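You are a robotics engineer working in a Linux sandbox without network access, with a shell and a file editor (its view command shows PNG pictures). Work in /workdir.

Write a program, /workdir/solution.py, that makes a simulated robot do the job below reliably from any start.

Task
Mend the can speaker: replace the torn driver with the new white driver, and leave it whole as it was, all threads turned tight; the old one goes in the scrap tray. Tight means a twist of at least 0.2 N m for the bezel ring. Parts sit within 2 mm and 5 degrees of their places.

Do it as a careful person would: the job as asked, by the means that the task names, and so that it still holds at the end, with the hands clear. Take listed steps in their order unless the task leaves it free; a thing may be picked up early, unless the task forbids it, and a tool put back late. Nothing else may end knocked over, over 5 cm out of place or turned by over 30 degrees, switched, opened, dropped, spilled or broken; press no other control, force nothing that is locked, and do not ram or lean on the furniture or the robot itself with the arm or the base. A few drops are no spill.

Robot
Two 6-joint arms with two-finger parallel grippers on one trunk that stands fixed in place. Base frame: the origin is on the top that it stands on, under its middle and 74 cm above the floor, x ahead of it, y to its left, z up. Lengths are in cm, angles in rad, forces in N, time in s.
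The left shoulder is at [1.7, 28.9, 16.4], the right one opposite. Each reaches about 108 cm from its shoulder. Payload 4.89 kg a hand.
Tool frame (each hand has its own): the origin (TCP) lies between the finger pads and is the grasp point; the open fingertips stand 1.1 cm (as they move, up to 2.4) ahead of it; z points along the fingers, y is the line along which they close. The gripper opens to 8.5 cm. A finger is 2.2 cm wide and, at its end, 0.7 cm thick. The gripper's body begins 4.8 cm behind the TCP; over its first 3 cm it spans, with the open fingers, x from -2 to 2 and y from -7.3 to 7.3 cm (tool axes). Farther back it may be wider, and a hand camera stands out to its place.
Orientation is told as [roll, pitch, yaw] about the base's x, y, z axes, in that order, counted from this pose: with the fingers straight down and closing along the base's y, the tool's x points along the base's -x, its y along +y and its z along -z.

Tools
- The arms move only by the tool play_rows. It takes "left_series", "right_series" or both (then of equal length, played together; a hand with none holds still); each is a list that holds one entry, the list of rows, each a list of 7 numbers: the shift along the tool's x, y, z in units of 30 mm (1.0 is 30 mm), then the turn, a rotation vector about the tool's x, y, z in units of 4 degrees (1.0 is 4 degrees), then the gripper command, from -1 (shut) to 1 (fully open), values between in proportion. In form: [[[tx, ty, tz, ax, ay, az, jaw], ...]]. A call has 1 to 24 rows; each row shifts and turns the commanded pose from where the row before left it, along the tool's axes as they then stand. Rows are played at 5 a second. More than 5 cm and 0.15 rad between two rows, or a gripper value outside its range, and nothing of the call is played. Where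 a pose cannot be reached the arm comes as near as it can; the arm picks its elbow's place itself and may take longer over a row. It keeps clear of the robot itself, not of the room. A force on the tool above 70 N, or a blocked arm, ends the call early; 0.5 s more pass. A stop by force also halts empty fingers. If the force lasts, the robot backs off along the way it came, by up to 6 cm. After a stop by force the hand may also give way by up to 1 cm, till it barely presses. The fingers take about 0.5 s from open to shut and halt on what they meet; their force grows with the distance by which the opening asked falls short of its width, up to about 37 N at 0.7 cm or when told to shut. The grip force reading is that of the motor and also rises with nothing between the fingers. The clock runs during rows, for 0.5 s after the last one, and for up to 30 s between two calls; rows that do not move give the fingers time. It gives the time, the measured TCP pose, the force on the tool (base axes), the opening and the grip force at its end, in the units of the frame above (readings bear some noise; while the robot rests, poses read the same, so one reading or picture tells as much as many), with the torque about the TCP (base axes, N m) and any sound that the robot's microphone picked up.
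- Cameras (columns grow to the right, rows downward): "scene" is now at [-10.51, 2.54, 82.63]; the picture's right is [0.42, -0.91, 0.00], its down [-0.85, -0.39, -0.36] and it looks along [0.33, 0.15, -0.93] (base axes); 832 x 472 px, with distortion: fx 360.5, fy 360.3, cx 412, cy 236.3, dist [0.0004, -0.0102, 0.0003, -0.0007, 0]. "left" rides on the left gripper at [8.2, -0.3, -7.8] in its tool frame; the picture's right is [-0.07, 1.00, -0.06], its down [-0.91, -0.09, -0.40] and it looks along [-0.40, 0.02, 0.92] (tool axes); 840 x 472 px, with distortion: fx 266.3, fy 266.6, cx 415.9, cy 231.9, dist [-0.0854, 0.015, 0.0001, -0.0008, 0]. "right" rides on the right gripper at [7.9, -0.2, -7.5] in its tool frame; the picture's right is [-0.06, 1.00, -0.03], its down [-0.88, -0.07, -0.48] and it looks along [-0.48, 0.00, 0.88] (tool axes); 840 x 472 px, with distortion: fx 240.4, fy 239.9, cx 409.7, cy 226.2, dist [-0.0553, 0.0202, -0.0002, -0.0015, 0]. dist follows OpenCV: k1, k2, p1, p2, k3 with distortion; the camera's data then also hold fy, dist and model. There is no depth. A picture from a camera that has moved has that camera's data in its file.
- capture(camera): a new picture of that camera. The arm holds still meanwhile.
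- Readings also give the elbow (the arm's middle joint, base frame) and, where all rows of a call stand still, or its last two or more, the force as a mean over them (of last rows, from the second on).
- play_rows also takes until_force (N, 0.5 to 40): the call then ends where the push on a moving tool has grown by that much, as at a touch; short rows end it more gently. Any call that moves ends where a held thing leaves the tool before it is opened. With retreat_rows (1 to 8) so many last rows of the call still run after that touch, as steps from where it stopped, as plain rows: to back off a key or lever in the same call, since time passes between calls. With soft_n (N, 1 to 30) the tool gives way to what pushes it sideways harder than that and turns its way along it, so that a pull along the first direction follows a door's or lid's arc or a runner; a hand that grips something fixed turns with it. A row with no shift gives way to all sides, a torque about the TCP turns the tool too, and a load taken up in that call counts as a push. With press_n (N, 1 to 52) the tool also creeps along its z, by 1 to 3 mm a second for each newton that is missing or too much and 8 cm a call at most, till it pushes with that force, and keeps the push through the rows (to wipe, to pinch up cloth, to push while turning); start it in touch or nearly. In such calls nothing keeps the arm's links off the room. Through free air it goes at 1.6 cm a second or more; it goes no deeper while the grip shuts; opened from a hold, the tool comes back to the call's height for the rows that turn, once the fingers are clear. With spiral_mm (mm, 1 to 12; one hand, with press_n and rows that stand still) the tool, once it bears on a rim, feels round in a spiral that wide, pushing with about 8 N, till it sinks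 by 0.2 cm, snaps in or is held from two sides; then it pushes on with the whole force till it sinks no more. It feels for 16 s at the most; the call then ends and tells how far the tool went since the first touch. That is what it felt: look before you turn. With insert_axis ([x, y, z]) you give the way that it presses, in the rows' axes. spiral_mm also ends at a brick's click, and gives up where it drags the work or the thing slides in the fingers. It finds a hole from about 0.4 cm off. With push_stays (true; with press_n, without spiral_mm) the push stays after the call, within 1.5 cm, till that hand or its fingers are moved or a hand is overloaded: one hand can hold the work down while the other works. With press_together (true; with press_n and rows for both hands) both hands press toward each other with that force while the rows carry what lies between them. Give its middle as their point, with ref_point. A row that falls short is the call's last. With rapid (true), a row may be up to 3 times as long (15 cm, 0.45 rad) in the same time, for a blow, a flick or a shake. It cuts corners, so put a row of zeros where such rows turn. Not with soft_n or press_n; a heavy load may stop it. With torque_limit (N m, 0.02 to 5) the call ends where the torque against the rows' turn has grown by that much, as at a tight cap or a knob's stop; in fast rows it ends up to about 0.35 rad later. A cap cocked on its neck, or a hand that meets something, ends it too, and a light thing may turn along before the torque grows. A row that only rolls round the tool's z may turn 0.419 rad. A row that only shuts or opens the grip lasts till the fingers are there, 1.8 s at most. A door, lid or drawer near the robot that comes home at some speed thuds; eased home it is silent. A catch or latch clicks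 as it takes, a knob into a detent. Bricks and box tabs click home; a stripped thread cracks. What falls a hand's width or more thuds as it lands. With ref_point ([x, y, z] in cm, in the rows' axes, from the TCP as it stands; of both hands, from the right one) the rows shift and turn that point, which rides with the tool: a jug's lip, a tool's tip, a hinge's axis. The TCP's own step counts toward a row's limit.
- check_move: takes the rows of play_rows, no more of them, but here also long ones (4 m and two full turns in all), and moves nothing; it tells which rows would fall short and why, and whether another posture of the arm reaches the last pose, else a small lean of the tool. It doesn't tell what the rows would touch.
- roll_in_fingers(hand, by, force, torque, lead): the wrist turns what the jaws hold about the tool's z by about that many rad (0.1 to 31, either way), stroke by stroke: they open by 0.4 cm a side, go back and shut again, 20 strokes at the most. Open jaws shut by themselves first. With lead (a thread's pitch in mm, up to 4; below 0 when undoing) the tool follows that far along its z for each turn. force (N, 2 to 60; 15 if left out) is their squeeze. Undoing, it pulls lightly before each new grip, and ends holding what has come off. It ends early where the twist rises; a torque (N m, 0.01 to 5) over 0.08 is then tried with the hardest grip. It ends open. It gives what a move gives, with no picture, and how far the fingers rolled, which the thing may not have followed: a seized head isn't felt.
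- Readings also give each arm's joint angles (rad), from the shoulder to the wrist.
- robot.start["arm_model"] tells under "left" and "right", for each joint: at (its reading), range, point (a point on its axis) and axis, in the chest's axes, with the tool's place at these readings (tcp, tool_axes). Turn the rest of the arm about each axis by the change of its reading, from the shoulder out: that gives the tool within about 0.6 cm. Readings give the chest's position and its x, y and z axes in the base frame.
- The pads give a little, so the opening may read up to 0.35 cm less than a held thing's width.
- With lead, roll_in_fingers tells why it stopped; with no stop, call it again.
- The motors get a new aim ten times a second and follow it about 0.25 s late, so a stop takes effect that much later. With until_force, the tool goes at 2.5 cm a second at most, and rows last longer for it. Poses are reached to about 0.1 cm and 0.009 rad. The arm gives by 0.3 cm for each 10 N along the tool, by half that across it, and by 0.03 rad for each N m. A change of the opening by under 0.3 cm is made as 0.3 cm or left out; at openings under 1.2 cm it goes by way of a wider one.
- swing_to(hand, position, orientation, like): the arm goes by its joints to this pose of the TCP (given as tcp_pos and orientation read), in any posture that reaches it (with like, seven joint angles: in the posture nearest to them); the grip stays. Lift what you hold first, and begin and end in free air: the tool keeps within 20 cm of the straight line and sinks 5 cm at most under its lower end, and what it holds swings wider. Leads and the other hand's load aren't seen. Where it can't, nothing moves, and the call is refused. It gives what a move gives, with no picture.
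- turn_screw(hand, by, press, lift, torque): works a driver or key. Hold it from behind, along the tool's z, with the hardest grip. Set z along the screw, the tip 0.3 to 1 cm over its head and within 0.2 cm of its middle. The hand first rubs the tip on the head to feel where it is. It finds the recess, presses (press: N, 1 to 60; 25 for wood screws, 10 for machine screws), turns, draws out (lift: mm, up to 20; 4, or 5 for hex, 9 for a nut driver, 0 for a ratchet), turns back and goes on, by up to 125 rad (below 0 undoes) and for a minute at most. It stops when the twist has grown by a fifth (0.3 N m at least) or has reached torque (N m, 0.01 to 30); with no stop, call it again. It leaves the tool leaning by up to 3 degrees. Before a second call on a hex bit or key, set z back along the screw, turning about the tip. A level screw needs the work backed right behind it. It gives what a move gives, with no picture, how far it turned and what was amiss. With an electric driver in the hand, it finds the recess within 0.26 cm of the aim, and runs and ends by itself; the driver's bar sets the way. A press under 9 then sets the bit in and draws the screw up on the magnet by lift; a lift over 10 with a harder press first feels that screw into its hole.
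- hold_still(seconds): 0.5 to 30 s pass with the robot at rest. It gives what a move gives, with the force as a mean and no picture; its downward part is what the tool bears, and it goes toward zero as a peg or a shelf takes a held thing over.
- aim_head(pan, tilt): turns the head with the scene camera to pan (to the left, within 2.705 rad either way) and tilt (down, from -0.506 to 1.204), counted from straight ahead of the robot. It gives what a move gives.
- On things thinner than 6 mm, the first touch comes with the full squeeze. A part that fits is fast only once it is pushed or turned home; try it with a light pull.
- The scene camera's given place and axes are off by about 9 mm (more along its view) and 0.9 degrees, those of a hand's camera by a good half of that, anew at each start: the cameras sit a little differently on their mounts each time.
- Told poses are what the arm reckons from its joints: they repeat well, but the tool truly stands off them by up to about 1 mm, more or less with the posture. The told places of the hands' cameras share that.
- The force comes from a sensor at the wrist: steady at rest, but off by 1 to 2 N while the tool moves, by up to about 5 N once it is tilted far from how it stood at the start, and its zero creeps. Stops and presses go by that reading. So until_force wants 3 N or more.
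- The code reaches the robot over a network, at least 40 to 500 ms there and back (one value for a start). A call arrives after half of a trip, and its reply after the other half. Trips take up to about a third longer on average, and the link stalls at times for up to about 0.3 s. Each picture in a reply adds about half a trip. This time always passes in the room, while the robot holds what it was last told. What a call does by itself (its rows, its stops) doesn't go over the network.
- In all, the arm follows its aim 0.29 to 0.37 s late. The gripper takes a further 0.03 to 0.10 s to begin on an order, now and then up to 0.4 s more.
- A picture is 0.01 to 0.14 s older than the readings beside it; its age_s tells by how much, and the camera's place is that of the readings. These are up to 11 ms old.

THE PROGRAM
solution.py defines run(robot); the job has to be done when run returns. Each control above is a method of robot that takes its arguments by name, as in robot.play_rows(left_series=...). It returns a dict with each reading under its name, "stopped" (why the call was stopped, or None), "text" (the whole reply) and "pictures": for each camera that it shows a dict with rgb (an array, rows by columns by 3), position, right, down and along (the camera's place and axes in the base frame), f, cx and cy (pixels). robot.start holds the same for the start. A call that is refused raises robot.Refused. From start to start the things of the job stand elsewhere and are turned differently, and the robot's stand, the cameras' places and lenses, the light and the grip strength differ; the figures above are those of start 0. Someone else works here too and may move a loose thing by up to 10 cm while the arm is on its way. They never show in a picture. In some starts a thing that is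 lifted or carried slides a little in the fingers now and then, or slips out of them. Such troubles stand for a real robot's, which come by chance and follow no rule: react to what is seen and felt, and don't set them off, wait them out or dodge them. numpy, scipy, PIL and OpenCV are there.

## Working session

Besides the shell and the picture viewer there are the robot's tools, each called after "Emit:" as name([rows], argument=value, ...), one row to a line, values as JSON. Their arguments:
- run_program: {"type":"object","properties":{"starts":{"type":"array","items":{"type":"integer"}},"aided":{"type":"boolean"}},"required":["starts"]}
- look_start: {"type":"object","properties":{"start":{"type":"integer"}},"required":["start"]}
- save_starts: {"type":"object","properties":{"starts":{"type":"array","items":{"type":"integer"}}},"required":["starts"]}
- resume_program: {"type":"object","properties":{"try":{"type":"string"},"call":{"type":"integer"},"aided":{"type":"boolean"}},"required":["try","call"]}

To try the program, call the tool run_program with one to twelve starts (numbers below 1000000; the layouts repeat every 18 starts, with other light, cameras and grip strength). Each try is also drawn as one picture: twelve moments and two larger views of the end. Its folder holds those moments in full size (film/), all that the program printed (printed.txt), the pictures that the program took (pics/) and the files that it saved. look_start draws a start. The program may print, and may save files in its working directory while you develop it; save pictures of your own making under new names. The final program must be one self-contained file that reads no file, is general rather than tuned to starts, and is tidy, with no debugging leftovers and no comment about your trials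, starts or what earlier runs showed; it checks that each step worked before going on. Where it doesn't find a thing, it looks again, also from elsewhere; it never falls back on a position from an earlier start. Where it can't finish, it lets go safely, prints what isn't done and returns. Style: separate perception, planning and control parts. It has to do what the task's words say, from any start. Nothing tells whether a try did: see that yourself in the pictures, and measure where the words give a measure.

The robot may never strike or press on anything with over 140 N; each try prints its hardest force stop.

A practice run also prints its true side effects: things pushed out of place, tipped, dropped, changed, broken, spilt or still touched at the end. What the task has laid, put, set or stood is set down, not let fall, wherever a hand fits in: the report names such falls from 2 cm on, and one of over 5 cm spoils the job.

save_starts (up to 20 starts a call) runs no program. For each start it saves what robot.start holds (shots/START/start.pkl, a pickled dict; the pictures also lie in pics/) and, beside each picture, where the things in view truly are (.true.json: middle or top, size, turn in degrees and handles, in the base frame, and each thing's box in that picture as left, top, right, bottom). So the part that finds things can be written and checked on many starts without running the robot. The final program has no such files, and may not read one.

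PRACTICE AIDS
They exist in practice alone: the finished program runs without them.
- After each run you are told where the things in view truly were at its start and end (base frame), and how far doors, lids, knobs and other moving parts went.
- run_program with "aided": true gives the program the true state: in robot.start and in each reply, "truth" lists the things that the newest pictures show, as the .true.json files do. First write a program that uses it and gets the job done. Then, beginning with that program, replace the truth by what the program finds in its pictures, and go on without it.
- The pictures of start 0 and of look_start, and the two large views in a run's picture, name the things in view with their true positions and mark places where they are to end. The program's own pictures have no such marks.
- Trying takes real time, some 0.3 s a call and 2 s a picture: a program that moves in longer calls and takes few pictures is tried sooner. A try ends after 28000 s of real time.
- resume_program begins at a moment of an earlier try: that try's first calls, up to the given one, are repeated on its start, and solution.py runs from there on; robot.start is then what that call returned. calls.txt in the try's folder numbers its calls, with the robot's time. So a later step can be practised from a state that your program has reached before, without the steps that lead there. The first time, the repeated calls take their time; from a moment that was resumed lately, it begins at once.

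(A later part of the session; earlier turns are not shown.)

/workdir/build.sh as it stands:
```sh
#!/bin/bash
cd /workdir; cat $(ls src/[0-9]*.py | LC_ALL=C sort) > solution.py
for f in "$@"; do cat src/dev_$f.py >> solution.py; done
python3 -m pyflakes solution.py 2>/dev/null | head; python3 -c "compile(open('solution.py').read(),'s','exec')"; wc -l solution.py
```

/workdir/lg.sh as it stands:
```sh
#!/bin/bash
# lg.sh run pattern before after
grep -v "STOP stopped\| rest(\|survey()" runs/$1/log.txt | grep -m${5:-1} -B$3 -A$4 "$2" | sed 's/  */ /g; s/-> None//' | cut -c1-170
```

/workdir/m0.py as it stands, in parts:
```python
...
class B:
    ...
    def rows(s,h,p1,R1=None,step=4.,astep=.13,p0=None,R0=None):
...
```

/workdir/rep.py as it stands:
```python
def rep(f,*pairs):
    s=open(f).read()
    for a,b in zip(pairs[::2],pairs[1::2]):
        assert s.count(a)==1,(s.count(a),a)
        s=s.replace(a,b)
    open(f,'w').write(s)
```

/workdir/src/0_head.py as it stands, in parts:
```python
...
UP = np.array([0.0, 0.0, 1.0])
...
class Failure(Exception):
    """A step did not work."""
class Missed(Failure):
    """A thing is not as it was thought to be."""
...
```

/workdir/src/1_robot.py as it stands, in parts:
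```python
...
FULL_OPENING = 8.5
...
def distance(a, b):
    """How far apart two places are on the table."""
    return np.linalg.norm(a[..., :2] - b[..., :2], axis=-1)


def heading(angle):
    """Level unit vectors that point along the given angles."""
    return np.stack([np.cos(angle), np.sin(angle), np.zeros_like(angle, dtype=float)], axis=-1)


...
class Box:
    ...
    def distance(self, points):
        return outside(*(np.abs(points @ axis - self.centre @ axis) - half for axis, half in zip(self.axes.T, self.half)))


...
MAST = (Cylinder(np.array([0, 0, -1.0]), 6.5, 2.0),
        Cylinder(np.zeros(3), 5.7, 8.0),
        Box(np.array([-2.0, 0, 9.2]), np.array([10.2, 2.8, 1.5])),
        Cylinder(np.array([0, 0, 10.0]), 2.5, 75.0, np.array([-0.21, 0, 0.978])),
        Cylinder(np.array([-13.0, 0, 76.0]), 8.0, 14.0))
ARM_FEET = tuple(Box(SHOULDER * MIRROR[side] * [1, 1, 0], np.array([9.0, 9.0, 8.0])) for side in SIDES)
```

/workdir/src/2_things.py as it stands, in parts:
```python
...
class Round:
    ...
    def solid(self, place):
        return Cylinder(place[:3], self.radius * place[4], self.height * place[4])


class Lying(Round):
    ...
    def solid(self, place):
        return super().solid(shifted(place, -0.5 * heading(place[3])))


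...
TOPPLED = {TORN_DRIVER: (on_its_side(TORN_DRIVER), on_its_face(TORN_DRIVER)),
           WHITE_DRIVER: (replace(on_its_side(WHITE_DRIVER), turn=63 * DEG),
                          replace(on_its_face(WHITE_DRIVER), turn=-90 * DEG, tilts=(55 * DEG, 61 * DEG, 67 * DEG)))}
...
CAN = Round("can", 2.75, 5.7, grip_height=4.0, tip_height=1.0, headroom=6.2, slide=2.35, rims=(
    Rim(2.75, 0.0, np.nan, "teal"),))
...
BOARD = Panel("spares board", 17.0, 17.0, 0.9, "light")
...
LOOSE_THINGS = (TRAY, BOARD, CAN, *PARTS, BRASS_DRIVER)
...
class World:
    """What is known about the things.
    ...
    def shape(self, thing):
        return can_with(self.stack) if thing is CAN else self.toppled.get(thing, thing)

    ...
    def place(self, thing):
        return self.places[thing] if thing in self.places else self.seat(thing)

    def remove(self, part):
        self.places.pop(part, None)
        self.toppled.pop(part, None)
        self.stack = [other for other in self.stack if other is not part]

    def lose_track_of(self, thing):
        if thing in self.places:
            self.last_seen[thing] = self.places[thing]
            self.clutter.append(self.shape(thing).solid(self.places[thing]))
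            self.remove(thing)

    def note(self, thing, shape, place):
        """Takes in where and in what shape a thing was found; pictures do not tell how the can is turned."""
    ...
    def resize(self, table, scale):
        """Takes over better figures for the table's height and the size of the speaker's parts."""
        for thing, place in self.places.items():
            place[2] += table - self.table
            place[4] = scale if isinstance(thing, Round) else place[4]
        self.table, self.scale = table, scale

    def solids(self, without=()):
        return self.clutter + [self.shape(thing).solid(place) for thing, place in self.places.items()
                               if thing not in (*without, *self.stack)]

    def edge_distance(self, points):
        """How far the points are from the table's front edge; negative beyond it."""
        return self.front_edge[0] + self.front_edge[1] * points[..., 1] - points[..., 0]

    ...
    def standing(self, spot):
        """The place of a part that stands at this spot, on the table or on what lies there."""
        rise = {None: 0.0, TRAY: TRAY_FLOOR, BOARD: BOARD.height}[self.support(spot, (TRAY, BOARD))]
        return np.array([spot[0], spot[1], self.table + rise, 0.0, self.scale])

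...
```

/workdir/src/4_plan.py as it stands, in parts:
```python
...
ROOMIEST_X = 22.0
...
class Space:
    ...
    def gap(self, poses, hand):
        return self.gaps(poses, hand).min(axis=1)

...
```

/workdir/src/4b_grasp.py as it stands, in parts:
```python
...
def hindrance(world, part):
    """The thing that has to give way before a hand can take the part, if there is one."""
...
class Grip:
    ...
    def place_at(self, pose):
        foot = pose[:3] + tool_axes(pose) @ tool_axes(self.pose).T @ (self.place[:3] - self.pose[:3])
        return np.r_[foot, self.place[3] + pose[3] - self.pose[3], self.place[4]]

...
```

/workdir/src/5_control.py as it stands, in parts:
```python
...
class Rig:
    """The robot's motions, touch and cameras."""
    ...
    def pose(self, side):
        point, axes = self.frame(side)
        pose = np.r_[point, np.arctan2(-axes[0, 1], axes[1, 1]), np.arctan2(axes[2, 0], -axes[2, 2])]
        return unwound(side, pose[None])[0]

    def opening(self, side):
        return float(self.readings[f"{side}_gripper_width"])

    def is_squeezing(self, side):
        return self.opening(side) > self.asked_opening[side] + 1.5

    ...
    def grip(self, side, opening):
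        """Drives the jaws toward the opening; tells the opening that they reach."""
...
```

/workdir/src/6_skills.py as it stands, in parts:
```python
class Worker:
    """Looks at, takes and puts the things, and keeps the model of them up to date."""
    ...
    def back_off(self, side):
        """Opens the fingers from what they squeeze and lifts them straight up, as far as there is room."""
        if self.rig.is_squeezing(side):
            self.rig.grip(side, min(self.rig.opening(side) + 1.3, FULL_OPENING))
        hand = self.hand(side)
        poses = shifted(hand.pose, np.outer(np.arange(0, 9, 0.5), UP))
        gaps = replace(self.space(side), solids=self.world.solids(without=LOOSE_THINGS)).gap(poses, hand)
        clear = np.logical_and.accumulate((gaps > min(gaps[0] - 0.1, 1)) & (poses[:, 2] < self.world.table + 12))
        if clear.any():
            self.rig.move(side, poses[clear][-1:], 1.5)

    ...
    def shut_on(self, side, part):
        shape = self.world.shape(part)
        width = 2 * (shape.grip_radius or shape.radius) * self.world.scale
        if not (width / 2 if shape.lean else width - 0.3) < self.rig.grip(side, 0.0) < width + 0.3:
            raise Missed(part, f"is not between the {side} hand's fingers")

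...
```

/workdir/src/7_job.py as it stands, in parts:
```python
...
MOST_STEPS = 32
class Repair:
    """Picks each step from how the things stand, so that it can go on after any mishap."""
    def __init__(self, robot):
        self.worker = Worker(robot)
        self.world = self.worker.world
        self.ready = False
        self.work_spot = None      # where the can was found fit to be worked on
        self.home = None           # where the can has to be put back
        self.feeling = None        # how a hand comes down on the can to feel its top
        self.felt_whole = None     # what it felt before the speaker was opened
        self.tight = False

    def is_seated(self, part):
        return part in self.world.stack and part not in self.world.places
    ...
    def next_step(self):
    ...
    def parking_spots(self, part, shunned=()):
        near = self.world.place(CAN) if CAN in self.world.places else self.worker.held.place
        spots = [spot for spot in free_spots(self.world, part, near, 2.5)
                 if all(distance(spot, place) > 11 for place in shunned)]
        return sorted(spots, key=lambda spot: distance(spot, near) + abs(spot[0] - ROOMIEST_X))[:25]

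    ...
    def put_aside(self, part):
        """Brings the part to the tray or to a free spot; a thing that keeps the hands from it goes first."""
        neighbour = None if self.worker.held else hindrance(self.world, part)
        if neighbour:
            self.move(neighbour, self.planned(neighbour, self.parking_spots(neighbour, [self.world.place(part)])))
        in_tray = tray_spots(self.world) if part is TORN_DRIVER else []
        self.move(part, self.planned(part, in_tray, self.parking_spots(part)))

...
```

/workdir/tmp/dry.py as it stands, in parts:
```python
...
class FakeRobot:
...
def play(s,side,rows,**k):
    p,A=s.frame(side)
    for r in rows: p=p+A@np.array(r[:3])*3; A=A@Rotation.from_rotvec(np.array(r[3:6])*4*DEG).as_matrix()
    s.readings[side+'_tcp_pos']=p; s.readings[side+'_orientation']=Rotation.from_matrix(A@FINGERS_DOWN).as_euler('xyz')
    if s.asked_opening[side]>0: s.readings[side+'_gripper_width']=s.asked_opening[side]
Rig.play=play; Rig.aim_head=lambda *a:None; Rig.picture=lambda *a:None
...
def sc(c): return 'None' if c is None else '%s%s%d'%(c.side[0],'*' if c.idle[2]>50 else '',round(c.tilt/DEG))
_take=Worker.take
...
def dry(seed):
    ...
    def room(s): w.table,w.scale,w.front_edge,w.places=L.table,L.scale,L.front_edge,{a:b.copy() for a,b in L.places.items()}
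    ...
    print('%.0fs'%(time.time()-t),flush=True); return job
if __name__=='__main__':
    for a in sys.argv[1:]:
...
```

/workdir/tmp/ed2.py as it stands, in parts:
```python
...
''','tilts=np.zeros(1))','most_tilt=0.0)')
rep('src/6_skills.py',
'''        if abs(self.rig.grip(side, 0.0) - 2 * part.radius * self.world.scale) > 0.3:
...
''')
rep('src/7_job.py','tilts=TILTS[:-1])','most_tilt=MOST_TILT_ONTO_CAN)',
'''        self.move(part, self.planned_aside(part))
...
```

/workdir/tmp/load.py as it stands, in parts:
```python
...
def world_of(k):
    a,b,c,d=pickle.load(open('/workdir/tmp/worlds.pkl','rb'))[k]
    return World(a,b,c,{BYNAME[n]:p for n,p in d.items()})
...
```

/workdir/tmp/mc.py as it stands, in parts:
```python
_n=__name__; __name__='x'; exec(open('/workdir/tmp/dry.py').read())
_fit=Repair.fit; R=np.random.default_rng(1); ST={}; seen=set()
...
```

```bash
cd /workdir && python3 - <<'E'
from rep import rep
rep('src/6_skills.py', '''        """Opens the fingers from what they squeeze and lifts them straight up, as far as there is room."""
        if self.rig.is_squeezing(side):
            self.rig.grip(side, min(self.rig.opening(side) + 1.3, FULL_OPENING))
        hand = self.hand(side)
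''', '''        """Loosens shut fingers and lifts them straight up, as far as there is room."""
        if self.rig.asked_opening[side] == 0:
            self.rig.grip(side, min(self.rig.opening(side) + 1.3, FULL_OPENING))
        hand, fixtures = self.hand(side), replace(self.world, clutter=[]).solids(without=LOOSE_THINGS)
''', "solids=self.world.solids(without=LOOSE_THINGS)).gap(poses, hand)", "solids=fixtures).gap(poses, hand)")
E
cat > tmp/fuzz.py <<'E'
_n=__name__; __name__='x'; exec(open('/workdir/tmp/dry.py').read()); __name__=_n
S=dict()
def say(*a): S['log'].append(' '.join(map(str,a)))
def solve_mounts(s,top,scale): return {},top,scale
Worker.calibrate=lambda s:None
def free_near(T,thing,p,lo,hi):
    R=S['R']
    for k in range(400):
        q=p[:3]+R.uniform(lo,hi+k/60)*heading(R.uniform(0,7)); q[2]=T.table+.3; r=thing.radius*T.scale
        if T.edge_distance(q)<r+1 or q[0]<2 or abs(q[1])>34: continue
        if min(s.distance(q) for s in (*MAST,*ARM_FEET,*T.solids(without=(thing,BOARD))))<r+.5: continue
        b=BOARD.solid(T.places[BOARD])
        if abs(replace(b,half=b.half+20*UP).distance(q))<r: continue
        return T.standing(q)
def nudge(thing):
    T=S['T']
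    if thing in T.places and thing not in T.stack:
        T.places[thing]=free_near(T,thing,T.places[thing],4,10); say('MOVED',thing.name[0],T.places[thing][:2].round(0))
_play=play
def play2(s,side,rows,**k):
    W,T,R=S['job'].worker,S['T'],S['R']
    if W.held and W.held.side==side and len(rows)>2 and S['slips']>0 and R.random()<S['ps']:
        S['slips']-=1; _play(s,side,rows[:R.integers(1,len(rows)+1)]); s.readings[side+'_gripper_width']=0.0
        part,p=W.held.part,W.held.place_at(s.pose(side)); q=free_near(T,part,p,0,.3*max(p[2]-T.table,1)); shape=part
        if part in TOPPLED and p[2]-T.table>2: shape=[part,*TOPPLED[part]][R.choice(3,p=[.3,.55,.15])]; q[3]=R.uniform(-3,3)*bool(shape.lean)
        T.note(part,shape,q); say('SLIP',part.name[0],q[:2].round(0),'side' if shape.lean else 'face' if shape is not part else '')
        return 'slipped'
    _play(s,side,rows)
Rig.play=play2
def survey(s):
    w,T=s.world,S['T']; gone=[t for t in T.places if t not in w.stack and (t not in w.places or distance(w.places[t],T.places[t])>.8)]
    for t in gone: w.lose_track_of(t)
    w.clutter=[]
    for t in gone: w.note(t,T.toppled.get(t,t),T.places[t].copy())
Worker.survey=survey
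def base(s,t): return t if t in s.world.places else CAN
def sight(s,v,t):
    t=base(s,t); r=S['R'].random()
    if r<S['pm'] and S['moves']>0 and not s.held:
        S['moves']-=1; nudge(t)
        if r<S['pm']/2: say('late'); return
    if distance(s.world.places[t],S['T'].places[t])>1.2: raise Missed(t,'gone')
Worker.sight=sight
def shut_on2(s,side,part):
    shut_on(s,side,part); t=base(s,part)
    if distance(s.world.places[t],S['T'].places[t])>1.2: s.rig.readings[side+'_gripper_width']=0.0; raise Missed(part,'not gripped')
Worker.shut_on=shut_on2
_nt=Worker.note_taken
def nt(s,side,part,place):
    T=S['T']; S['shape']=None if s.world.shape(part).turn else T.toppled.get(part); S['dyaw']=T.place(part)[3]-s.rig.pose(side)[3]
    _nt(s,side,part,place); T.remove(part)
Worker.note_taken=nt
_lg=Worker.let_go
def lg(s):
    T,part=S['T'],s.held.part
    if part in s.world.stack: T.stack.append(part)
    else:
        q=T.standing(s.held.place_at(s.rig.pose(s.held.side))); q[3]=s.rig.pose(s.held.side)[3]+S['dyaw']; T.note(part,S['shape'] or part,q)
    _lg(s)
Worker.let_go=lg
def cg(s,v):
    if S['R'].random()<.1: say('SLID'); raise Failure('slid')
Worker.check_grip=cg
def take(s,c,p): say(p.name[0].upper()+sc(c)); _take(s,c,p)
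Worker.take=take
def fuzz(seed):
    R=np.random.default_rng(seed); L=world_of(seed%18); L.resize(L.table,R.uniform(.96,1.13)); job=Repair(FakeRobot()); w=job.world
    S.update(R=R,job=job,log=[],slips=R.choice([0,1,1,2]),moves=R.choice([0,1,1,2]),ps=.08,pm=.12)
    def copy(w): w.table,w.scale,w.front_edge,w.places=L.table,L.scale,L.front_edge,{a:b.copy() for a,b in L.places.items()}; return w
    S['T']=copy(World()); Worker.survey_room=lambda s:copy(w); t=time.time(); step=job.get_ready; bad=[]; res='LOOP'
    for i in range(MOST_STEPS):
        try: step(); job.worker.survey(); step=job.next_step()
        except Failure as e:
            step=partial(job.recover,e)
            if not any(k in str(e) for k in ('gone','gripped','slipped','slid')):
                bad.append(str(e)); say('!!',e,[f.name for f in traceback.extract_tb(e.__traceback__)][1:4])
                if bad.count(str(e))>1: res='STUCK'; break
        except Exception as e: say(traceback.format_exc()[-400:]); res='CRASH'; break
        if step is None: res='ok' if not bad else 'ok-after'; break
    print(seed,seed%18,res,'%.0fs'%(time.time()-t),' '.join(S['log']),flush=True); return job
if __name__=='__main__':
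    for a in sys.argv[1:]:
        for k in (range(*map(int,a.split(':'))) if ':' in a else [int(a)]): fuzz(k)
E
(timeout 560 python3 tmp/fuzz.py 0:100 > tmp/f0.txt 2>&1 & timeout 560 python3 tmp/fuzz.py 100:200 > tmp/f1.txt 2>&1; wait); cat tmp/f0.txt tmp/f1.txt | awk '{print $3}' | sort | uniq -c; cat tmp/f0.txt tmp/f1.txt | grep -v " ok " | sed 's/  */ /g' | cut -c1-330 | head -30
```

```text
      2 
      1 CRASH
      1 STUCK
      1 in
      1 line
      1 object
     77 ok
0 0 STUCK 11s Cl0 MOVED c [16. -3.] late Gr0 SLIP g [10. -2.] Tr*0 Wl*-24 !! there is no room to move the grille ['fit', 'put_aside', 'planned'] !! there is no room to move the grille ['fit', 'put_aside', 'planned']
32 14 CRASH 32s Cl12 Gl0 Tl0 Tl24 SLIP t [18. 12.] Tl24 ^^^^^^^^^^^^^^^^^^^^^^^^^^^^^^^^^^^^^^^^^^^^^
 File "/workdir/tmp/fuzz.py", line 25, in play2
 if part in TOPPLED and p[2]-T.table>2: shape=[part,*TOPPLED[part]][R.choice(3,p=[.3,.55,.15])]; q[3]=R.uniform(-3,3)*bool(shape.lean)
 ~^^^
TypeError: 'NoneType' object does not support item assignment
```

```bash
cd /workdir && python3 - <<'E'
from rep import rep
rep('tmp/fuzz.py','for k in range(400):','for k in range(4000):','''    _play(s,side,rows)
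Rig.play''','''    if k.get('until_force') and S.pop('late',0) and R.random()<.5:
        _play(s,side,rows[:len(rows)*2//3]); say('BUMP'); return 'touch gone'
    _play(s,side,rows)
Rig.play''',"say('late'); return","say('late'); S['late']=1; return","S.update(R=R,","S.update(late=0,R=R,","ps=.08,pm=.12","ps=.1,pm=.2")
E
(timeout 1700 python3 tmp/fuzz.py 200:400 > tmp/f0.txt 2>&1 & timeout 1700 python3 tmp/fuzz.py 400:600 > tmp/f1.txt 2>&1; wait); cat tmp/f0.txt tmp/f1.txt | awk '{print $3}' | sort | uniq -c; cat tmp/f0.txt tmp/f1.txt | grep -v " ok " | sed 's/  */ /g' | cut -c1-300 | head -30
```

```text
Still running in the background as job /tmp/bash_jobs.1000/fa61f0bdc3fb (pid 20075).
```

```bash
cat /tmp/bash_jobs.1000/fa61f0bdc3fb/stdout | sed "s/there is //g; s/'//g" | cut -c1-230
```

```text
      2 LOOP
      2 STUCK
    230 ok
      2 ok-after
217 1 STUCK 10s Cl0 Gl0 SLIP g [21. -4.] Tr*0 SLIP t [ 6. 16.] side !! no room to move the torn driver [pick_up, put_aside, planned] !! no room to move the torn driver [pick_up, put_aside, planned]
246 12 ok-after 19s Cl0 Gl0 MOVED c [14. -1.] Cl0 Gl0 SLIP g [13. -3.] Tl*0 Wr0 Cr0 Gl0 Gr0 Bl*0 !! no room for both hands at the can [tighten_ring, turner] Cl0 Cl0
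269 17 STUCK 8s Gl0 Tl0 MOVED c [30. 6.] Tl0 Wl0 SLIP w [31. 0.] side !! no room to move the white driver [pick_up, put_aside, planned] !! no room to move the white driver [pick_up, put_aside, planned]
314 8 LOOP 30s Cr0 MOVED c [21. 6.] Gl0 Tl0 Wl0 SLID Wl0 SLIP w [16. 2.] side Wl0 Wl12 Wl0 Wl0 Wl0 Wl0 Wl0 Wl0 Wl0 Wl0 Wl0 Wl0 Wl0 Wl0 Wl0 Wl0 Wl0 Wl0 Wl0 Wl0
455 5 LOOP 28s Cr0 MOVED c [18. 2.] late Gr0 Tr*0 Wr0 SLIP w [15. 7.] side Cr0 Wr0 Wr0 Wr0 Wr0 Wr0 Wr0 Wr0 Wr0 Wr0 Wr0 Wr0 Wr0 Wr0 Wr0 Wr0 Wr0 Wr0 Wr0 Wr0 Wr0 Wr0 Wr0
457 7 ok-after 8s MOVED c [21. 13.] late BUMP !! no room for both hands at the can [take_off_ring, turner] Gr0 Tr0 MOVED c [24. 10.] late BUMP Tl0 SLIP t [ 23. -11.] side Tr0 Wr*0 Gl0 Bl0
```

```bash
cd /workdir && python3 - <<'E'
from rep import rep
rep('src/7_job.py', '''        self.tight = False

    def is_seated''', '''        self.cramped = []          # places from which parts had to be put aside
        self.tight = False

    def is_seated''',
'''        near = self.world.place(CAN) if CAN in self.world.places else self.worker.held.place
''', '''        def bother(spot):
            complaints = sum(distance(spot, place) < 5 for place in self.cramped)
            return distance(spot, near) + abs(spot[0] - ROOMIEST_X) + 10 * complaints

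        near = self.world.place(CAN) if CAN in self.world.places else self.worker.held.place
''', "key=lambda spot: distance(spot, near) + abs(spot[0] - ROOMIEST_X))[:25]", "key=bother)[:25]",
'''        neighbour = None if self.worker.held else hindrance(self.world, part)
''', '''        if part in self.world.places:
            self.cramped.append(self.world.places[part])
        neighbour = None if self.worker.held else hindrance(self.world, part)
''')
E
(python3 tmp/fuzz.py 314 & python3 tmp/fuzz.py 455; wait) | sed 's/  */ /g' | cut -c1-250; cat tmp/f0.txt tmp/f1.txt | awk '{print $4+0, $0}' | sort -n | tail -4 | sed 's/  */ /g' | cut -c1-220
```

```text
314 8 ok 12s Cr0 MOVED c [21. 6.] Gl0 Tl0 Wl0 SLID Wl0 SLIP w [16. 2.] side Wl0 Wr24 Wl0 Gl0 Bl0 Cr0
455 5 ok 20s Cr0 MOVED c [18. 2.] late Gr0 Tr*0 Wr0 SLIP w [15. 7.] side Cr0 Wr0 Cr0 Wr-12 Wr*0 Gr0 MOVED g [19. 4.] Gr0 Br0 Cr0
43 492 6 ok 43s Cl0 Gl0 Tr0 Wl*0 MOVED c [16. 8.] Cr0 MOVED c [7. 8.] late BUMP Cr12 SLIP c [8. 8.] Cr0 Gl0 Bl0 Cl0 SLIP c [12. 5.] Cl0
44 400 4 ok 44s Cr0 MOVED c [14. 14.] Cr0 SLIP b [14. 16.] Gr0 Tr*0 Wl*12 Gr0 Br*0 Cr0
50 266 14 ok 50s Cl12 Gl0 Tl0 Tl24 Wl*-12 MOVED c [17. 11.] late Cl*12 Gl*0 Bl*0 Cl*12
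52 410 14 ok 52s Cl12 Gl0 SLIP g [23. 8.] Tl0 MOVED c [23. 1.] Cl0 Tl0 Tl24 Wl*-12 Gl0 Bl0 MOVED c [16. 9.] Cl0 Cl12
```

```bash
cd /workdir && grep -H "not where it was\|not between" runs/03[69]_*/printed.txt runs/04[347]_*/printed.txt | sed 's/runs.//; s/.printed.txt:Trouble://' | cut -c1-100 | sort -u
```

```text
036_start128 the grille is not where it was
036_start135 the bezel ring is not where it was
039_start135 the bezel ring is not where it was
039_start150 the white driver is not between the left hand's fingers
039_start158 the torn driver is not between the left hand's fingers
043_start160 the can is not where it was
044_start172 the white driver is not between the left hand's fingers
044_start180 the white driver is not between the left hand's fingers
044_start181 the white driver is not where it was
044_start182 the white driver is not between the left hand's fingers
044_start182 the white driver is not between the right hand's fingers
044_start182 the white driver is not where it was
047_start198 the white driver is not where it was
047_start207 the bezel ring is not between the left hand's fingers
```

```bash
cd /workdir && ./lg.sh 043_start160 "FAIL" 7 14; grep "truth can\|put_can_back" runs/043_start160/log.txt | sed 's/  */ /g'; grep END runs/043_start160/log.txt | cut -c1-120; grep mount runs/043_start160/log.txt | cut -c130-260
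```

```text
 247.2 #128 put_aside(bezel ring)
 247.2 #128 planned(bezel ring [] [[ 23. -10. -0.4 0. 1.11] [23. -2. -0.4 0. 1.11] [23. 0. -0.4 0. 1.11]]) -> Carry(left t-20 10>0 [23. 0. -0.4]) 
 247.2 #128 move(bezel ring Carry(left t-20 10>0 [23. 0. -0.4]))
 247.2 #128 set_down(Carry(left t-20 10>0 [23. 0. -0.4]))
 250.9 #129 go(left [22.8 0.06 5.58 0. -0.35])  
 254.0 #132 touch(left 4.96) -> 5.54 F[ 0.6 -0.8 1. ] M[0.17 0.06 0.05]
 254.0 #132 lower([22.8 0.06 2.18 0. -0.35]) -> 3.36 
 255.2 #133 FAIL set_down(Carry(left t-20 10>0 [23. 0. -0.4])) the bezel ring found no firm stand
 255.2 #133 recover()
 255.2 #133 note_loss()
 255.2 #133 -> False 
 255.2 #133 put_aside(bezel ring)
 255.2 #133 planned(bezel ring [] [[ 23. -10. -0.4 0. 1.11] [ 25. -10. -0.4 0. 1.11] [ 25. -12. -0.4 0. 1.11]]) -> Carry(left t-20 10>15 [ 25. -10. -0.4]) 
 255.2 #133 move(bezel ring Carry(left t-20 10>15 [ 25. -10. -0.4]))
 255.2 #133 set_down(Carry(left t-20 10>15 [ 25. -10. -0.4]))
 258.1 #134 go(left [ 24.8 -10. 5.58 0.26 -0.35])  
 261.5 #136 touch(left 4.85) -> 4.33 F[-0.5 -0.4 4.5] M[ 0.28 -0.04 0.07]
 261.5 #136 lower([ 24.8 -10. 2.18 0.26 -0.35]) -> 2.15 
 262.6 #137 FAIL set_down(Carry(left t-20 10>15 [ 25. -10. -0.4])) the bezel ring found no firm stand
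 262.6 #137 recover()
 262.6 #137 note_loss()
 262.6 #137 -> False 
 112.5 #64 truth can speaker [15.1, -6.1, 2.9] yaw 48.0 tilt 0
 339.2 #179 truth can speaker [1.6, 8.4, 2.8] yaw 172.0 tilt 90
 479.8 #252  END [('can speaker', [1.6, 8.4, 2.8], 172.0, 90), ('white driver', [2.3, -15.1, 1.1], 127.0, 0), ('domed gr
34,  0.25])) [13.92 -3.53  7.93] 1.111 {'name': 'bezel ring', 'centre': [13.9, -3.5, 6.6], 'size': [6.1, 6.1, 2.7], 'yaw': 48.0, 't
```

```bash
cd /workdir && ./build.sh && awk 'length>120' solution.py | cut -c1-140; ./build.sh log
```

```text
1907 solution.py
        return outside(*(np.abs(points @ axis - self.centre @ axis) - half for axis, half in zip(self.axes.T, self.half)))
        for outward, depth, side in ((along, self.length, across * self.width), (across, self.width, along * self.length)):
GRILLE = Round("grille", 2.39, 1.3, seat=6.2, grip_height=0.5, tip_height=0.15, tilts=TILTS[:3], colourless=True, bore=0.0,
               rims=(Rim(2.38, 0.93, 0.93, "any"), Rim(1.8, 1.28, 1.28, "any", 0.4), Rim(1.57, 1.3, 1.3, "light", -0.3)))
RING = Round("bezel ring", 2.79, 2.4, seat=5.1, grip_height=1.6, tip_height=0.3, tilts=TILTS[:-1], proud=0.36, slide=2.35,
2010 solution.py
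```

Emit:
run_program(starts=[207,208,209,210,211,212,213,214,215,216,217,218], aided=true)

```text
start 207: the program ran to its end; ended at 830 s after 431 calls; force stops 0; side effects: none; picture: runs/050_start207/film.png
truly, at the start (base frame, cm): can speaker middle [9.7, -7.3, 2.1], turned -137.0 degrees; white driver middle [15.0, -2.8, 0.6], turned -172.0 degrees; domed grille middle [9.7, -7.3, 6.0], turned -137.0 degrees; bezel ring middle [9.7, -7.3, 5.4], turned -137.0 degrees; leaflet middle [37.1, 4.8, 12.6], turned -95.0 degrees
truly, at the end (base frame, cm): can speaker middle [9.7, -7.4, 2.1], turned -149.0 degrees; domed grille middle [9.8, -7.3, 6.0], turned -147.0 degrees; bezel ring middle [9.7, -7.4, 5.4], turned -118.0 degrees; torn driver middle [10.0, -21.9, 1.0], turned -147.0 degrees; scrap top [10.3, -21.7, -0.3], turned -81.0 degrees; leaflet middle [37.1, 4.8, 12.6], turned -95.0 degrees; spares board middle [13.2, 23.1, -0.2], turned -66.0 degrees; scrap tray middle [10.3, -21.7, 0.3], turned -81.0 degrees
The speaker is mended.

start 208: the program ran to its end; ended at 710 s after 373 calls; force stops 0; side effects: none; picture: runs/050_start208/film.png
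truly, at the start (base frame, cm): can speaker middle [19.1, 3.4, 2.4], turned 121.0 degrees; white driver middle [17.8, -11.3, 0.8], turned 12.0 degrees; domed grille middle [19.1, 3.4, 6.4], turned 121.0 degrees; bezel ring middle [19.1, 3.4, 5.8], turned 121.0 degrees; scrap top [9.0, 17.3, -0.1], turned 116.0 degrees
truly, at the end (base frame, cm): can speaker middle [19.0, 3.5, 2.4], turned 121.0 degrees; domed grille middle [19.0, 3.5, 6.4], turned 125.0 degrees; bezel ring middle [19.0, 3.5, 5.8], turned -142.0 degrees; torn driver middle [8.9, 17.5, 1.2], turned 122.0 degrees; scrap top [9.0, 17.4, -0.1], turned 116.0 degrees; spares board middle [11.3, -23.1, 0.0], turned 69.0 degrees; scrap tray middle [9.0, 17.4, 0.5], turned 116.0 degrees
Trouble: the grille is not where it was
The speaker is mended.

start 209: the program ran to its end; ended at 709 s after 385 calls; force stops 0; side effects: none; picture: runs/050_start209/film.png
truly, at the start (base frame, cm): can speaker middle [17.0, -12.8, 2.9], turned -110.0 degrees; white driver middle [13.1, -0.7, 1.1], turned 0.0 degrees; domed grille middle [17.0, -12.8, 7.4], turned -110.0 degrees; bezel ring middle [17.0, -12.8, 6.9], turned 44.0 degrees; leaflet middle [39.0, -12.1, 12.7], turned -99.0 degrees; scrap tray middle [10.1, -28.1, 0.6], turned -90.0 degrees
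truly, at the end (base frame, cm): can speaker middle [17.0, -12.8, 2.9], turned -111.0 degrees; domed grille middle [17.0, -12.8, 7.4], turned -110.0 degrees; bezel ring middle [17.0, -12.8, 6.8], turned 101.0 degrees; torn driver middle [10.4, -25.4, 1.5], turned -110.0 degrees; scrap top [10.1, -28.1, 0.1], turned -90.0 degrees; leaflet middle [39.0, -12.1, 12.7], turned -99.0 degrees; spares board middle [18.0, 19.8, 0.1], turned -81.0 degrees; scrap tray middle [10.1, -28.1, 0.6], turned -90.0 degrees
The speaker is mended.

start 210: the program ran to its end; ended at 732 s after 449 calls; force stops 0; side effects: none; picture: runs/050_start210/film.png
truly, at the start (base frame, cm): can speaker middle [13.9, 3.3, 2.1], turned -15.0 degrees; white driver middle [13.9, 15.5, 1.5], turned 144.0 degrees; domed grille middle [13.9, 3.3, 6.1], turned -15.0 degrees; bezel ring middle [13.9, 3.3, 5.5], turned -15.0 degrees; scrap top [9.4, -17.8, -0.3], turned -97.0 degrees; leaflet middle [33.5, -1.3, 11.6], turned -89.0 degrees
truly, at the end (base frame, cm): can speaker middle [13.9, 3.4, 2.1], turned -18.0 degrees; domed grille middle [14.0, 3.4, 6.1], turned -19.0 degrees; bezel ring middle [13.9, 3.4, 5.5], turned 6.0 degrees; torn driver middle [9.4, -17.7, 0.9], turned -25.0 degrees; scrap top [9.4, -17.8, -0.3], turned -97.0 degrees; leaflet middle [33.5, -1.3, 11.6], turned -89.0 degrees; scrap tray middle [9.4, -17.8, 0.2], turned -97.0 degrees; spares board middle [5.7, 20.5, -0.3], turned -87.0 degrees
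Trouble: the grille has slid in the fingers
The speaker is mended.

start 211: the program ran to its end; ended at 1455 s after 901 calls; force stops 0; side effects: none; picture: runs/050_start211/film.png
truly, at the start (base frame, cm): can speaker middle [2.9, 11.5, 3.0], turned 112.0 degrees; white driver middle [1.3, -20.4, 2.1], turned 155.0 degrees; domed grille middle [2.9, 11.5, 7.4], turned 112.0 degrees; bezel ring middle [2.9, 11.5, 6.8], turned -125.0 degrees; scrap top [13.5, 28.1, 0.2], turned 93.0 degrees
truly, at the end (base frame, cm): can speaker middle [13.7, 7.4, 3.0], turned 89.0 degrees; white driver middle [25.7, 21.8, 1.7], turned 93.0 degrees; domed grille middle [21.1, 14.0, 0.6], turned 87.0 degrees; bezel ring middle [21.1, 1.9, 1.2], turned -139.0 degrees; torn driver middle [13.7, 26.8, 1.6], turned 87.0 degrees; scrap top [13.5, 28.1, 0.2], turned 93.0 degrees; scrap tray middle [13.5, 28.1, 0.8], turned 93.0 degrees
Trouble: the left hand was held up (stopped in row 15 (left hand): the held thing left the tool; the commanded pose is now the measured one)
Trouble: the white driver is nowhere to be seen
Trouble: the white driver is nowhere to be seen
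Trouble: the white driver is nowhere to be seen
Trouble: the white driver is nowhere to be seen
Trouble: the white driver is nowhere to be seen
Trouble: the white driver is nowhere to be seen
Trouble: the white driver is nowhere to be seen
und
    yield self.view(side)
          ~~~~~~~~~^^^^^^
  File "solution.py", line 1385, in view
    return View(self.rig.picture(camera), self.mounts.get(camera, np.zeros(6)))
                ~~~~~~~~~~~~~~~~^^^^^^^^
  File "solution.py", line 1255, in picture
    return self.robot.capture(camera=camera)["pictures"][camera]
           ~~~~~~~~~~~~~~~~~~^^^^^^^^^^^^^^^
  File "solution.py", line 1935, in call
    if _L['calls'] > _L.get('most', 900): raise RuntimeError('too many calls')
                                          ^^^^^^^^^^^^^^^^^^^^^^^^^^^^^^^^^^^^
RuntimeError: too many calls

start 212: the program ran to its end; ended at 833 s after 448 calls; force stops 0; side effects: none; picture: runs/050_start212/film.png
truly, at the start (base frame, cm): can speaker middle [10.4, 1.4, 3.0], turned 98.0 degrees; white driver middle [4.7, -25.7, 2.1], turned -9.0 degrees; domed grille middle [10.4, 1.4, 7.4], turned 98.0 degrees; bezel ring middle [10.4, 1.4, 6.8], turned 98.0 degrees; scrap top [6.6, 15.4, 0.2], turned 101.0 degrees
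truly, at the end (base frame, cm): can speaker middle [10.4, 1.6, 3.0], turned 99.0 degrees; domed grille middle [10.4, 1.6, 7.4], turned 99.0 degrees; bezel ring middle [10.4, 1.6, 6.8], turned -177.0 degrees; torn driver middle [6.4, 15.3, 1.6], turned 99.0 degrees; scrap top [6.6, 15.4, 0.2], turned 101.0 degrees; spares board middle [12.0, -25.6, 0.3], turned 98.0 degrees; scrap tray middle [6.6, 15.4, 0.8], turned 101.0 degrees
Trouble: the white driver has slid in the fingers
The speaker is mended.

start 213: the program ran to its end; ended at 654 s after 387 calls; force stops 0; side effects: none; picture: runs/050_start213/film.png
truly, at the start (base frame, cm): can speaker middle [8.6, -12.6, 2.1], turned -146.0 degrees; white driver middle [15.1, -0.5, 0.5], turned 114.0 degrees; domed grille middle [8.6, -12.6, 6.0], turned -146.0 degrees; bezel ring middle [8.6, -12.6, 5.5], turned 23.0 degrees; scrap top [14.3, -27.6, -0.4], turned -51.0 degrees; leaflet middle [36.4, -3.8, 11.8], turned -96.0 degrees
truly, at the end (base frame, cm): can speaker middle [8.7, -12.7, 2.1], turned -147.0 degrees; domed grille middle [8.7, -12.6, 6.0], turned -147.0 degrees; bezel ring middle [8.7, -12.7, 5.4], turned 52.0 degrees; torn driver middle [13.6, -26.7, 0.9], turned -147.0 degrees; scrap top [14.3, -27.6, -0.4], turned -51.0 degrees; leaflet middle [36.4, -3.8, 11.8], turned -96.0 degrees; scrap tray middle [14.3, -27.6, 0.2], turned -51.0 degrees; spares board middle [9.8, 21.8, -0.3], turned -69.0 degrees
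The speaker is mended.

start 214: the program ran to its end; ended at 733 s after 386 calls; force stops 0; side effects: none; picture: runs/050_start214/film.png
truly, at the start (base frame, cm): can speaker middle [13.9, -3.5, 2.9], turned 48.0 degrees; white driver middle [2.3, -15.1, 1.1], turned 127.0 degrees; domed grille middle [13.9, -3.5, 7.3], turned 48.0 degrees; bezel ring middle [13.9, -3.5, 6.6], turned 48.0 degrees; scrap top [15.3, 17.8, 0.1], turned 90.0 degrees
truly, at the end (base frame, cm): can speaker middle [13.9, -3.5, 2.9], turned 47.0 degrees; domed grille middle [13.9, -3.5, 7.3], turned 42.0 degrees; bezel ring middle [13.9, -3.5, 6.6], turned 98.0 degrees; torn driver middle [15.0, 15.9, 1.5], turned 48.0 degrees; scrap top [15.3, 17.8, 0.1], turned 90.0 degrees; scrap tray middle [15.3, 17.8, 0.7], turned 90.0 degrees; spares board middle [12.4, -22.6, 0.2], turned 83.0 degrees
The speaker is mended.

start 215: the program ran to its end; ended at 640 s after 371 calls; force stops 0; side effects: none; picture: runs/050_start215/film.png
truly, at the start (base frame, cm): can speaker middle [24.0, 5.0, 2.3], turned -117.0 degrees; white driver middle [27.3, 11.0, 0.7], turned 72.0 degrees; domed grille middle [24.0, 5.0, 6.6], turned -117.0 degrees; bezel ring middle [24.0, 5.0, 6.0], turned -44.0 degrees; scrap top [15.8, -9.4, -0.3], turned -89.0 degrees; leaflet middle [44.9, 3.9, 11.9], turned -106.0 degrees; spares board middle [21.3, 30.0, -0.3], turned -81.0 degrees
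truly, at the end (base frame, cm): can speaker middle [23.8, 4.9, 2.3], turned -114.0 degrees; domed grille middle [23.8, 5.0, 6.6], turned -116.0 degrees; bezel ring middle [23.8, 4.9, 6.0], turned -135.0 degrees; torn driver middle [15.9, -9.8, 1.1], turned -114.0 degrees; scrap top [15.8, -9.4, -0.3], turned -89.0 degrees; leaflet middle [44.9, 3.9, 11.9], turned -106.0 degrees; scrap tray middle [15.8, -9.4, 0.3], turned -89.0 degrees; spares board middle [21.3, 30.0, -0.3], turned -81.0 degrees
The speaker is mended.

start 216: the program ran to its end; ended at 891 s after 530 calls; force stops 0; side effects: none; picture: runs/050_start216/film.png
truly, at the start (base frame, cm): can speaker middle [12.6, -0.5, 2.9], turned 111.0 degrees; white driver middle [3.9, -26.5, 2.2], turned 177.0 degrees; domed grille middle [12.7, -0.5, 6.9], turned 111.0 degrees; bezel ring middle [12.6, -0.5, 6.3], turned 111.0 degrees; scrap top [4.7, 19.8, 0.4], turned 97.0 degrees; full-range driver middle [27.1, -42.6, 1.3], turned 61.0 degrees
truly, at the end (base frame, cm): can speaker middle [12.6, -0.4, 2.9], turned 105.0 degrees; domed grille middle [12.6, -0.4, 6.9], turned 106.0 degrees; bezel ring middle [12.6, -0.4, 6.3], turned 166.0 degrees; torn driver middle [4.8, 19.9, 1.7], turned 121.0 degrees; scrap top [4.7, 19.8, 0.4], turned 97.0 degrees; spares board middle [11.7, -22.9, 0.4], turned 78.0 degrees; full-range driver middle [27.1, -42.6, 1.3], turned 61.0 degrees; scrap tray middle [4.7, 19.8, 0.9], turned 97.0 degrees
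Trouble: the left hand was held up (stopped in row 7 (left hand): the held thing left the tool; the commanded pose is now the measured one)
The speaker is mended.

start 217: the program ran to its end; ended at 707 s after 428 calls; force stops 0; side effects: none; picture: runs/050_start217/film.png
truly, at the start (base frame, cm): can speaker middle [12.3, -4.3, 2.4], turned 67.0 degrees; white driver middle [-0.3, -12.3, 1.7], turned -153.0 degrees; domed grille middle [12.3, -4.3, 6.3], turned 67.0 degrees; bezel ring middle [12.3, -4.3, 5.7], turned 67.0 degrees; scrap top [12.4, 20.3, 0.0], turned 118.0 degrees; full-range driver middle [22.0, -38.9, 0.8], turned 95.0 degrees
truly, at the end (base frame, cm): can speaker middle [12.3, -4.3, 2.4], turned 55.0 degrees; domed grille middle [12.3, -4.3, 6.3], turned 55.0 degrees; bezel ring middle [12.3, -4.3, 5.7], turned 164.0 degrees; torn driver middle [12.4, 20.2, 1.2], turned 77.0 degrees; scrap top [12.4, 20.3, 0.0], turned 118.0 degrees; scrap tray middle [12.4, 20.3, 0.5], turned 118.0 degrees; full-range driver middle [22.0, -38.9, 0.8], turned 95.0 degrees
Trouble: the left hand was held up (stopped in row 8 (left hand): the force on the tool changed by as much as was asked; the commanded pose now lies on the row's line, as far along as the tool got)
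The speaker is mended.

start 218: the program ran to its end; ended at 696 s after 410 calls; force stops 0; side effects: none; picture: runs/050_start218/film.png
truly, at the start (base frame, cm): can speaker middle [17.2, 3.0, 2.4], turned -117.0 degrees; white driver middle [18.1, 15.2, 0.9], turned -115.0 degrees; domed grille middle [17.2, 3.0, 6.3], turned -117.0 degrees; bezel ring middle [17.2, 3.0, 5.7], turned -117.0 degrees; scrap top [12.9, -10.4, 0.0], turned -67.0 degrees; leaflet middle [44.2, 11.0, 11.9], turned -88.0 degrees
truly, at the end (base frame, cm): can speaker middle [17.2, 3.0, 2.4], turned -118.0 degrees; domed grille middle [17.2, 3.0, 6.3], turned -114.0 degrees; bezel ring middle [17.2, 3.0, 5.8], turned -107.0 degrees; torn driver middle [13.1, -10.4, 1.3], turned -117.0 degrees; scrap top [12.9, -10.5, 0.0], turned -67.0 degrees; leaflet middle [44.2, 11.0, 11.9], turned -88.0 degrees; scrap tray middle [12.9, -10.5, 0.6], turned -67.0 degrees; spares board middle [23.3, 36.8, 0.1], turned -126.0 degrees
The speaker is mended.
```

```bash
cd /workdir && ./lg.sh 050_start211 "FAIL" 8 40 | grep -v "go(left .30. 16\|go(right . 30. -16" | cut -c1-120 | head -42; grep "truth can" runs/050_start211/log.txt | sed 's/  */ /g'
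```

```text
 352.9 #198 take(Carry(left* t12 0>0 [13.74 7.44 4.2 ]) white driver)
 356.2 #199 go(right [ 7. -5. 60. 1.2 0. ])  
 356.2 #199 reach_for(left white driver 0.00 0.21)
 360.7 #201 go(left [ 3.87 -20.8 10.65 0. 0.21])  
 360.7 #202 sight(white driver)
 360.7 #202 look white driver pic 39 moved [0.22 0.4 0. ] err [-0.08 -0. 0.07] score 0.97
 366.3 #205 shut_on(left white driver)  w 4.80 [ 1.56 -20.39 5.06 0. 0.21] [-0.5 1.1 0.5]
 367.9 #206 seat(Carry(left* t12 0>0 [13.74 7.44 4.2 ]))
 371.5 #207 FAIL go(left [16.57 7.45 14.08 0. 0.21]) the left hand was held up (stopped in row 15 (left hand): the held 
 371.5 #207 recover()
 371.5 #207 note_loss()
 371.5 #207 -> True 
 371.5 #207 withdraw()
 371.5 #207 back_off(left)
 377.7 #211 back_off(right)
 380.4 #213 truth white driver [8.2, -2.3, 1.3] yaw -66.0 tilt 180
 382.4 #215 go(left [24. 4. 30. -0.6 0.4])  
 386.1 #218 go(right [24. -4. 30. 0.6 0.4])  
 389.3 #221 go(left [30. 26. 31. 0.3 0.4])  
 392.1 #224 go(right [ 30. -26. 31. -0.3 0.4])  
 395.2 #227 go(left [36. 12. 34. 0. 0.])  
 398.4 #230 go(right [ 36. -12. 34. -0. 0.])  
 400.1 #232 anywhere white driver pic 40 8 Round [ 8.36 -2.36 -0.13 0. 1.11] err [ 0.16 -0.06 -0.03] 3s
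 400.1 #232 pick_up(white driver)
 400.1 #232 put_aside(white driver)
 400.1 #232 planned(white driver [] [[23. -6. -0.13 0. 1.11] [13. 16. -0.13 0. 1.11] [27. 8. -0.13 0. 1.11]]) -> Carry(r
 400.1 #232 move(white driver Carry(right t24 -25>-25 [23. -6. -0.13]))
 400.1 #232 take(Carry(right t24 -25>-25 [23. -6. -0.13]) white driver)
 400.1 #232 reach_for(right white driver -0.44 0.42)
 408.1 #234 go(right [11.28 -3.72 9.64 -0.44 0.42])  
 408.1 #235 sight(white driver)
 408.1 #235 look white driver pic 48 moved [-0.12 0.06 0. ] err [ 0.04 -0. -0.03] score 0.69
 415.9 #241 shut_on(right white driver)  w 2.92 [ 8.91 -2.62 4.01 -0.43 0.42] [-0.1 1.2 -0.8]
 417.4 #242 set_down(Carry(right t24 -25>-25 [23. -6. -0.13]))
 419.8 #243 go(right [23.66 -6.32 7.41 -0.44 0.42])  
 429.2 #249 touch(right 4.78) -> 4.01 F[-1.1 1.1 4. ] M[-0.2 0.17 0.06]
 429.2 #249 lower([23.66 -6.32 4.01 -0.44 0.42]) -> 0.00 
 429.2 #249 let_go()
 116.8 #68 truth can speaker [13.8, 7.5, 3.0] yaw 89.0 tilt 0
```

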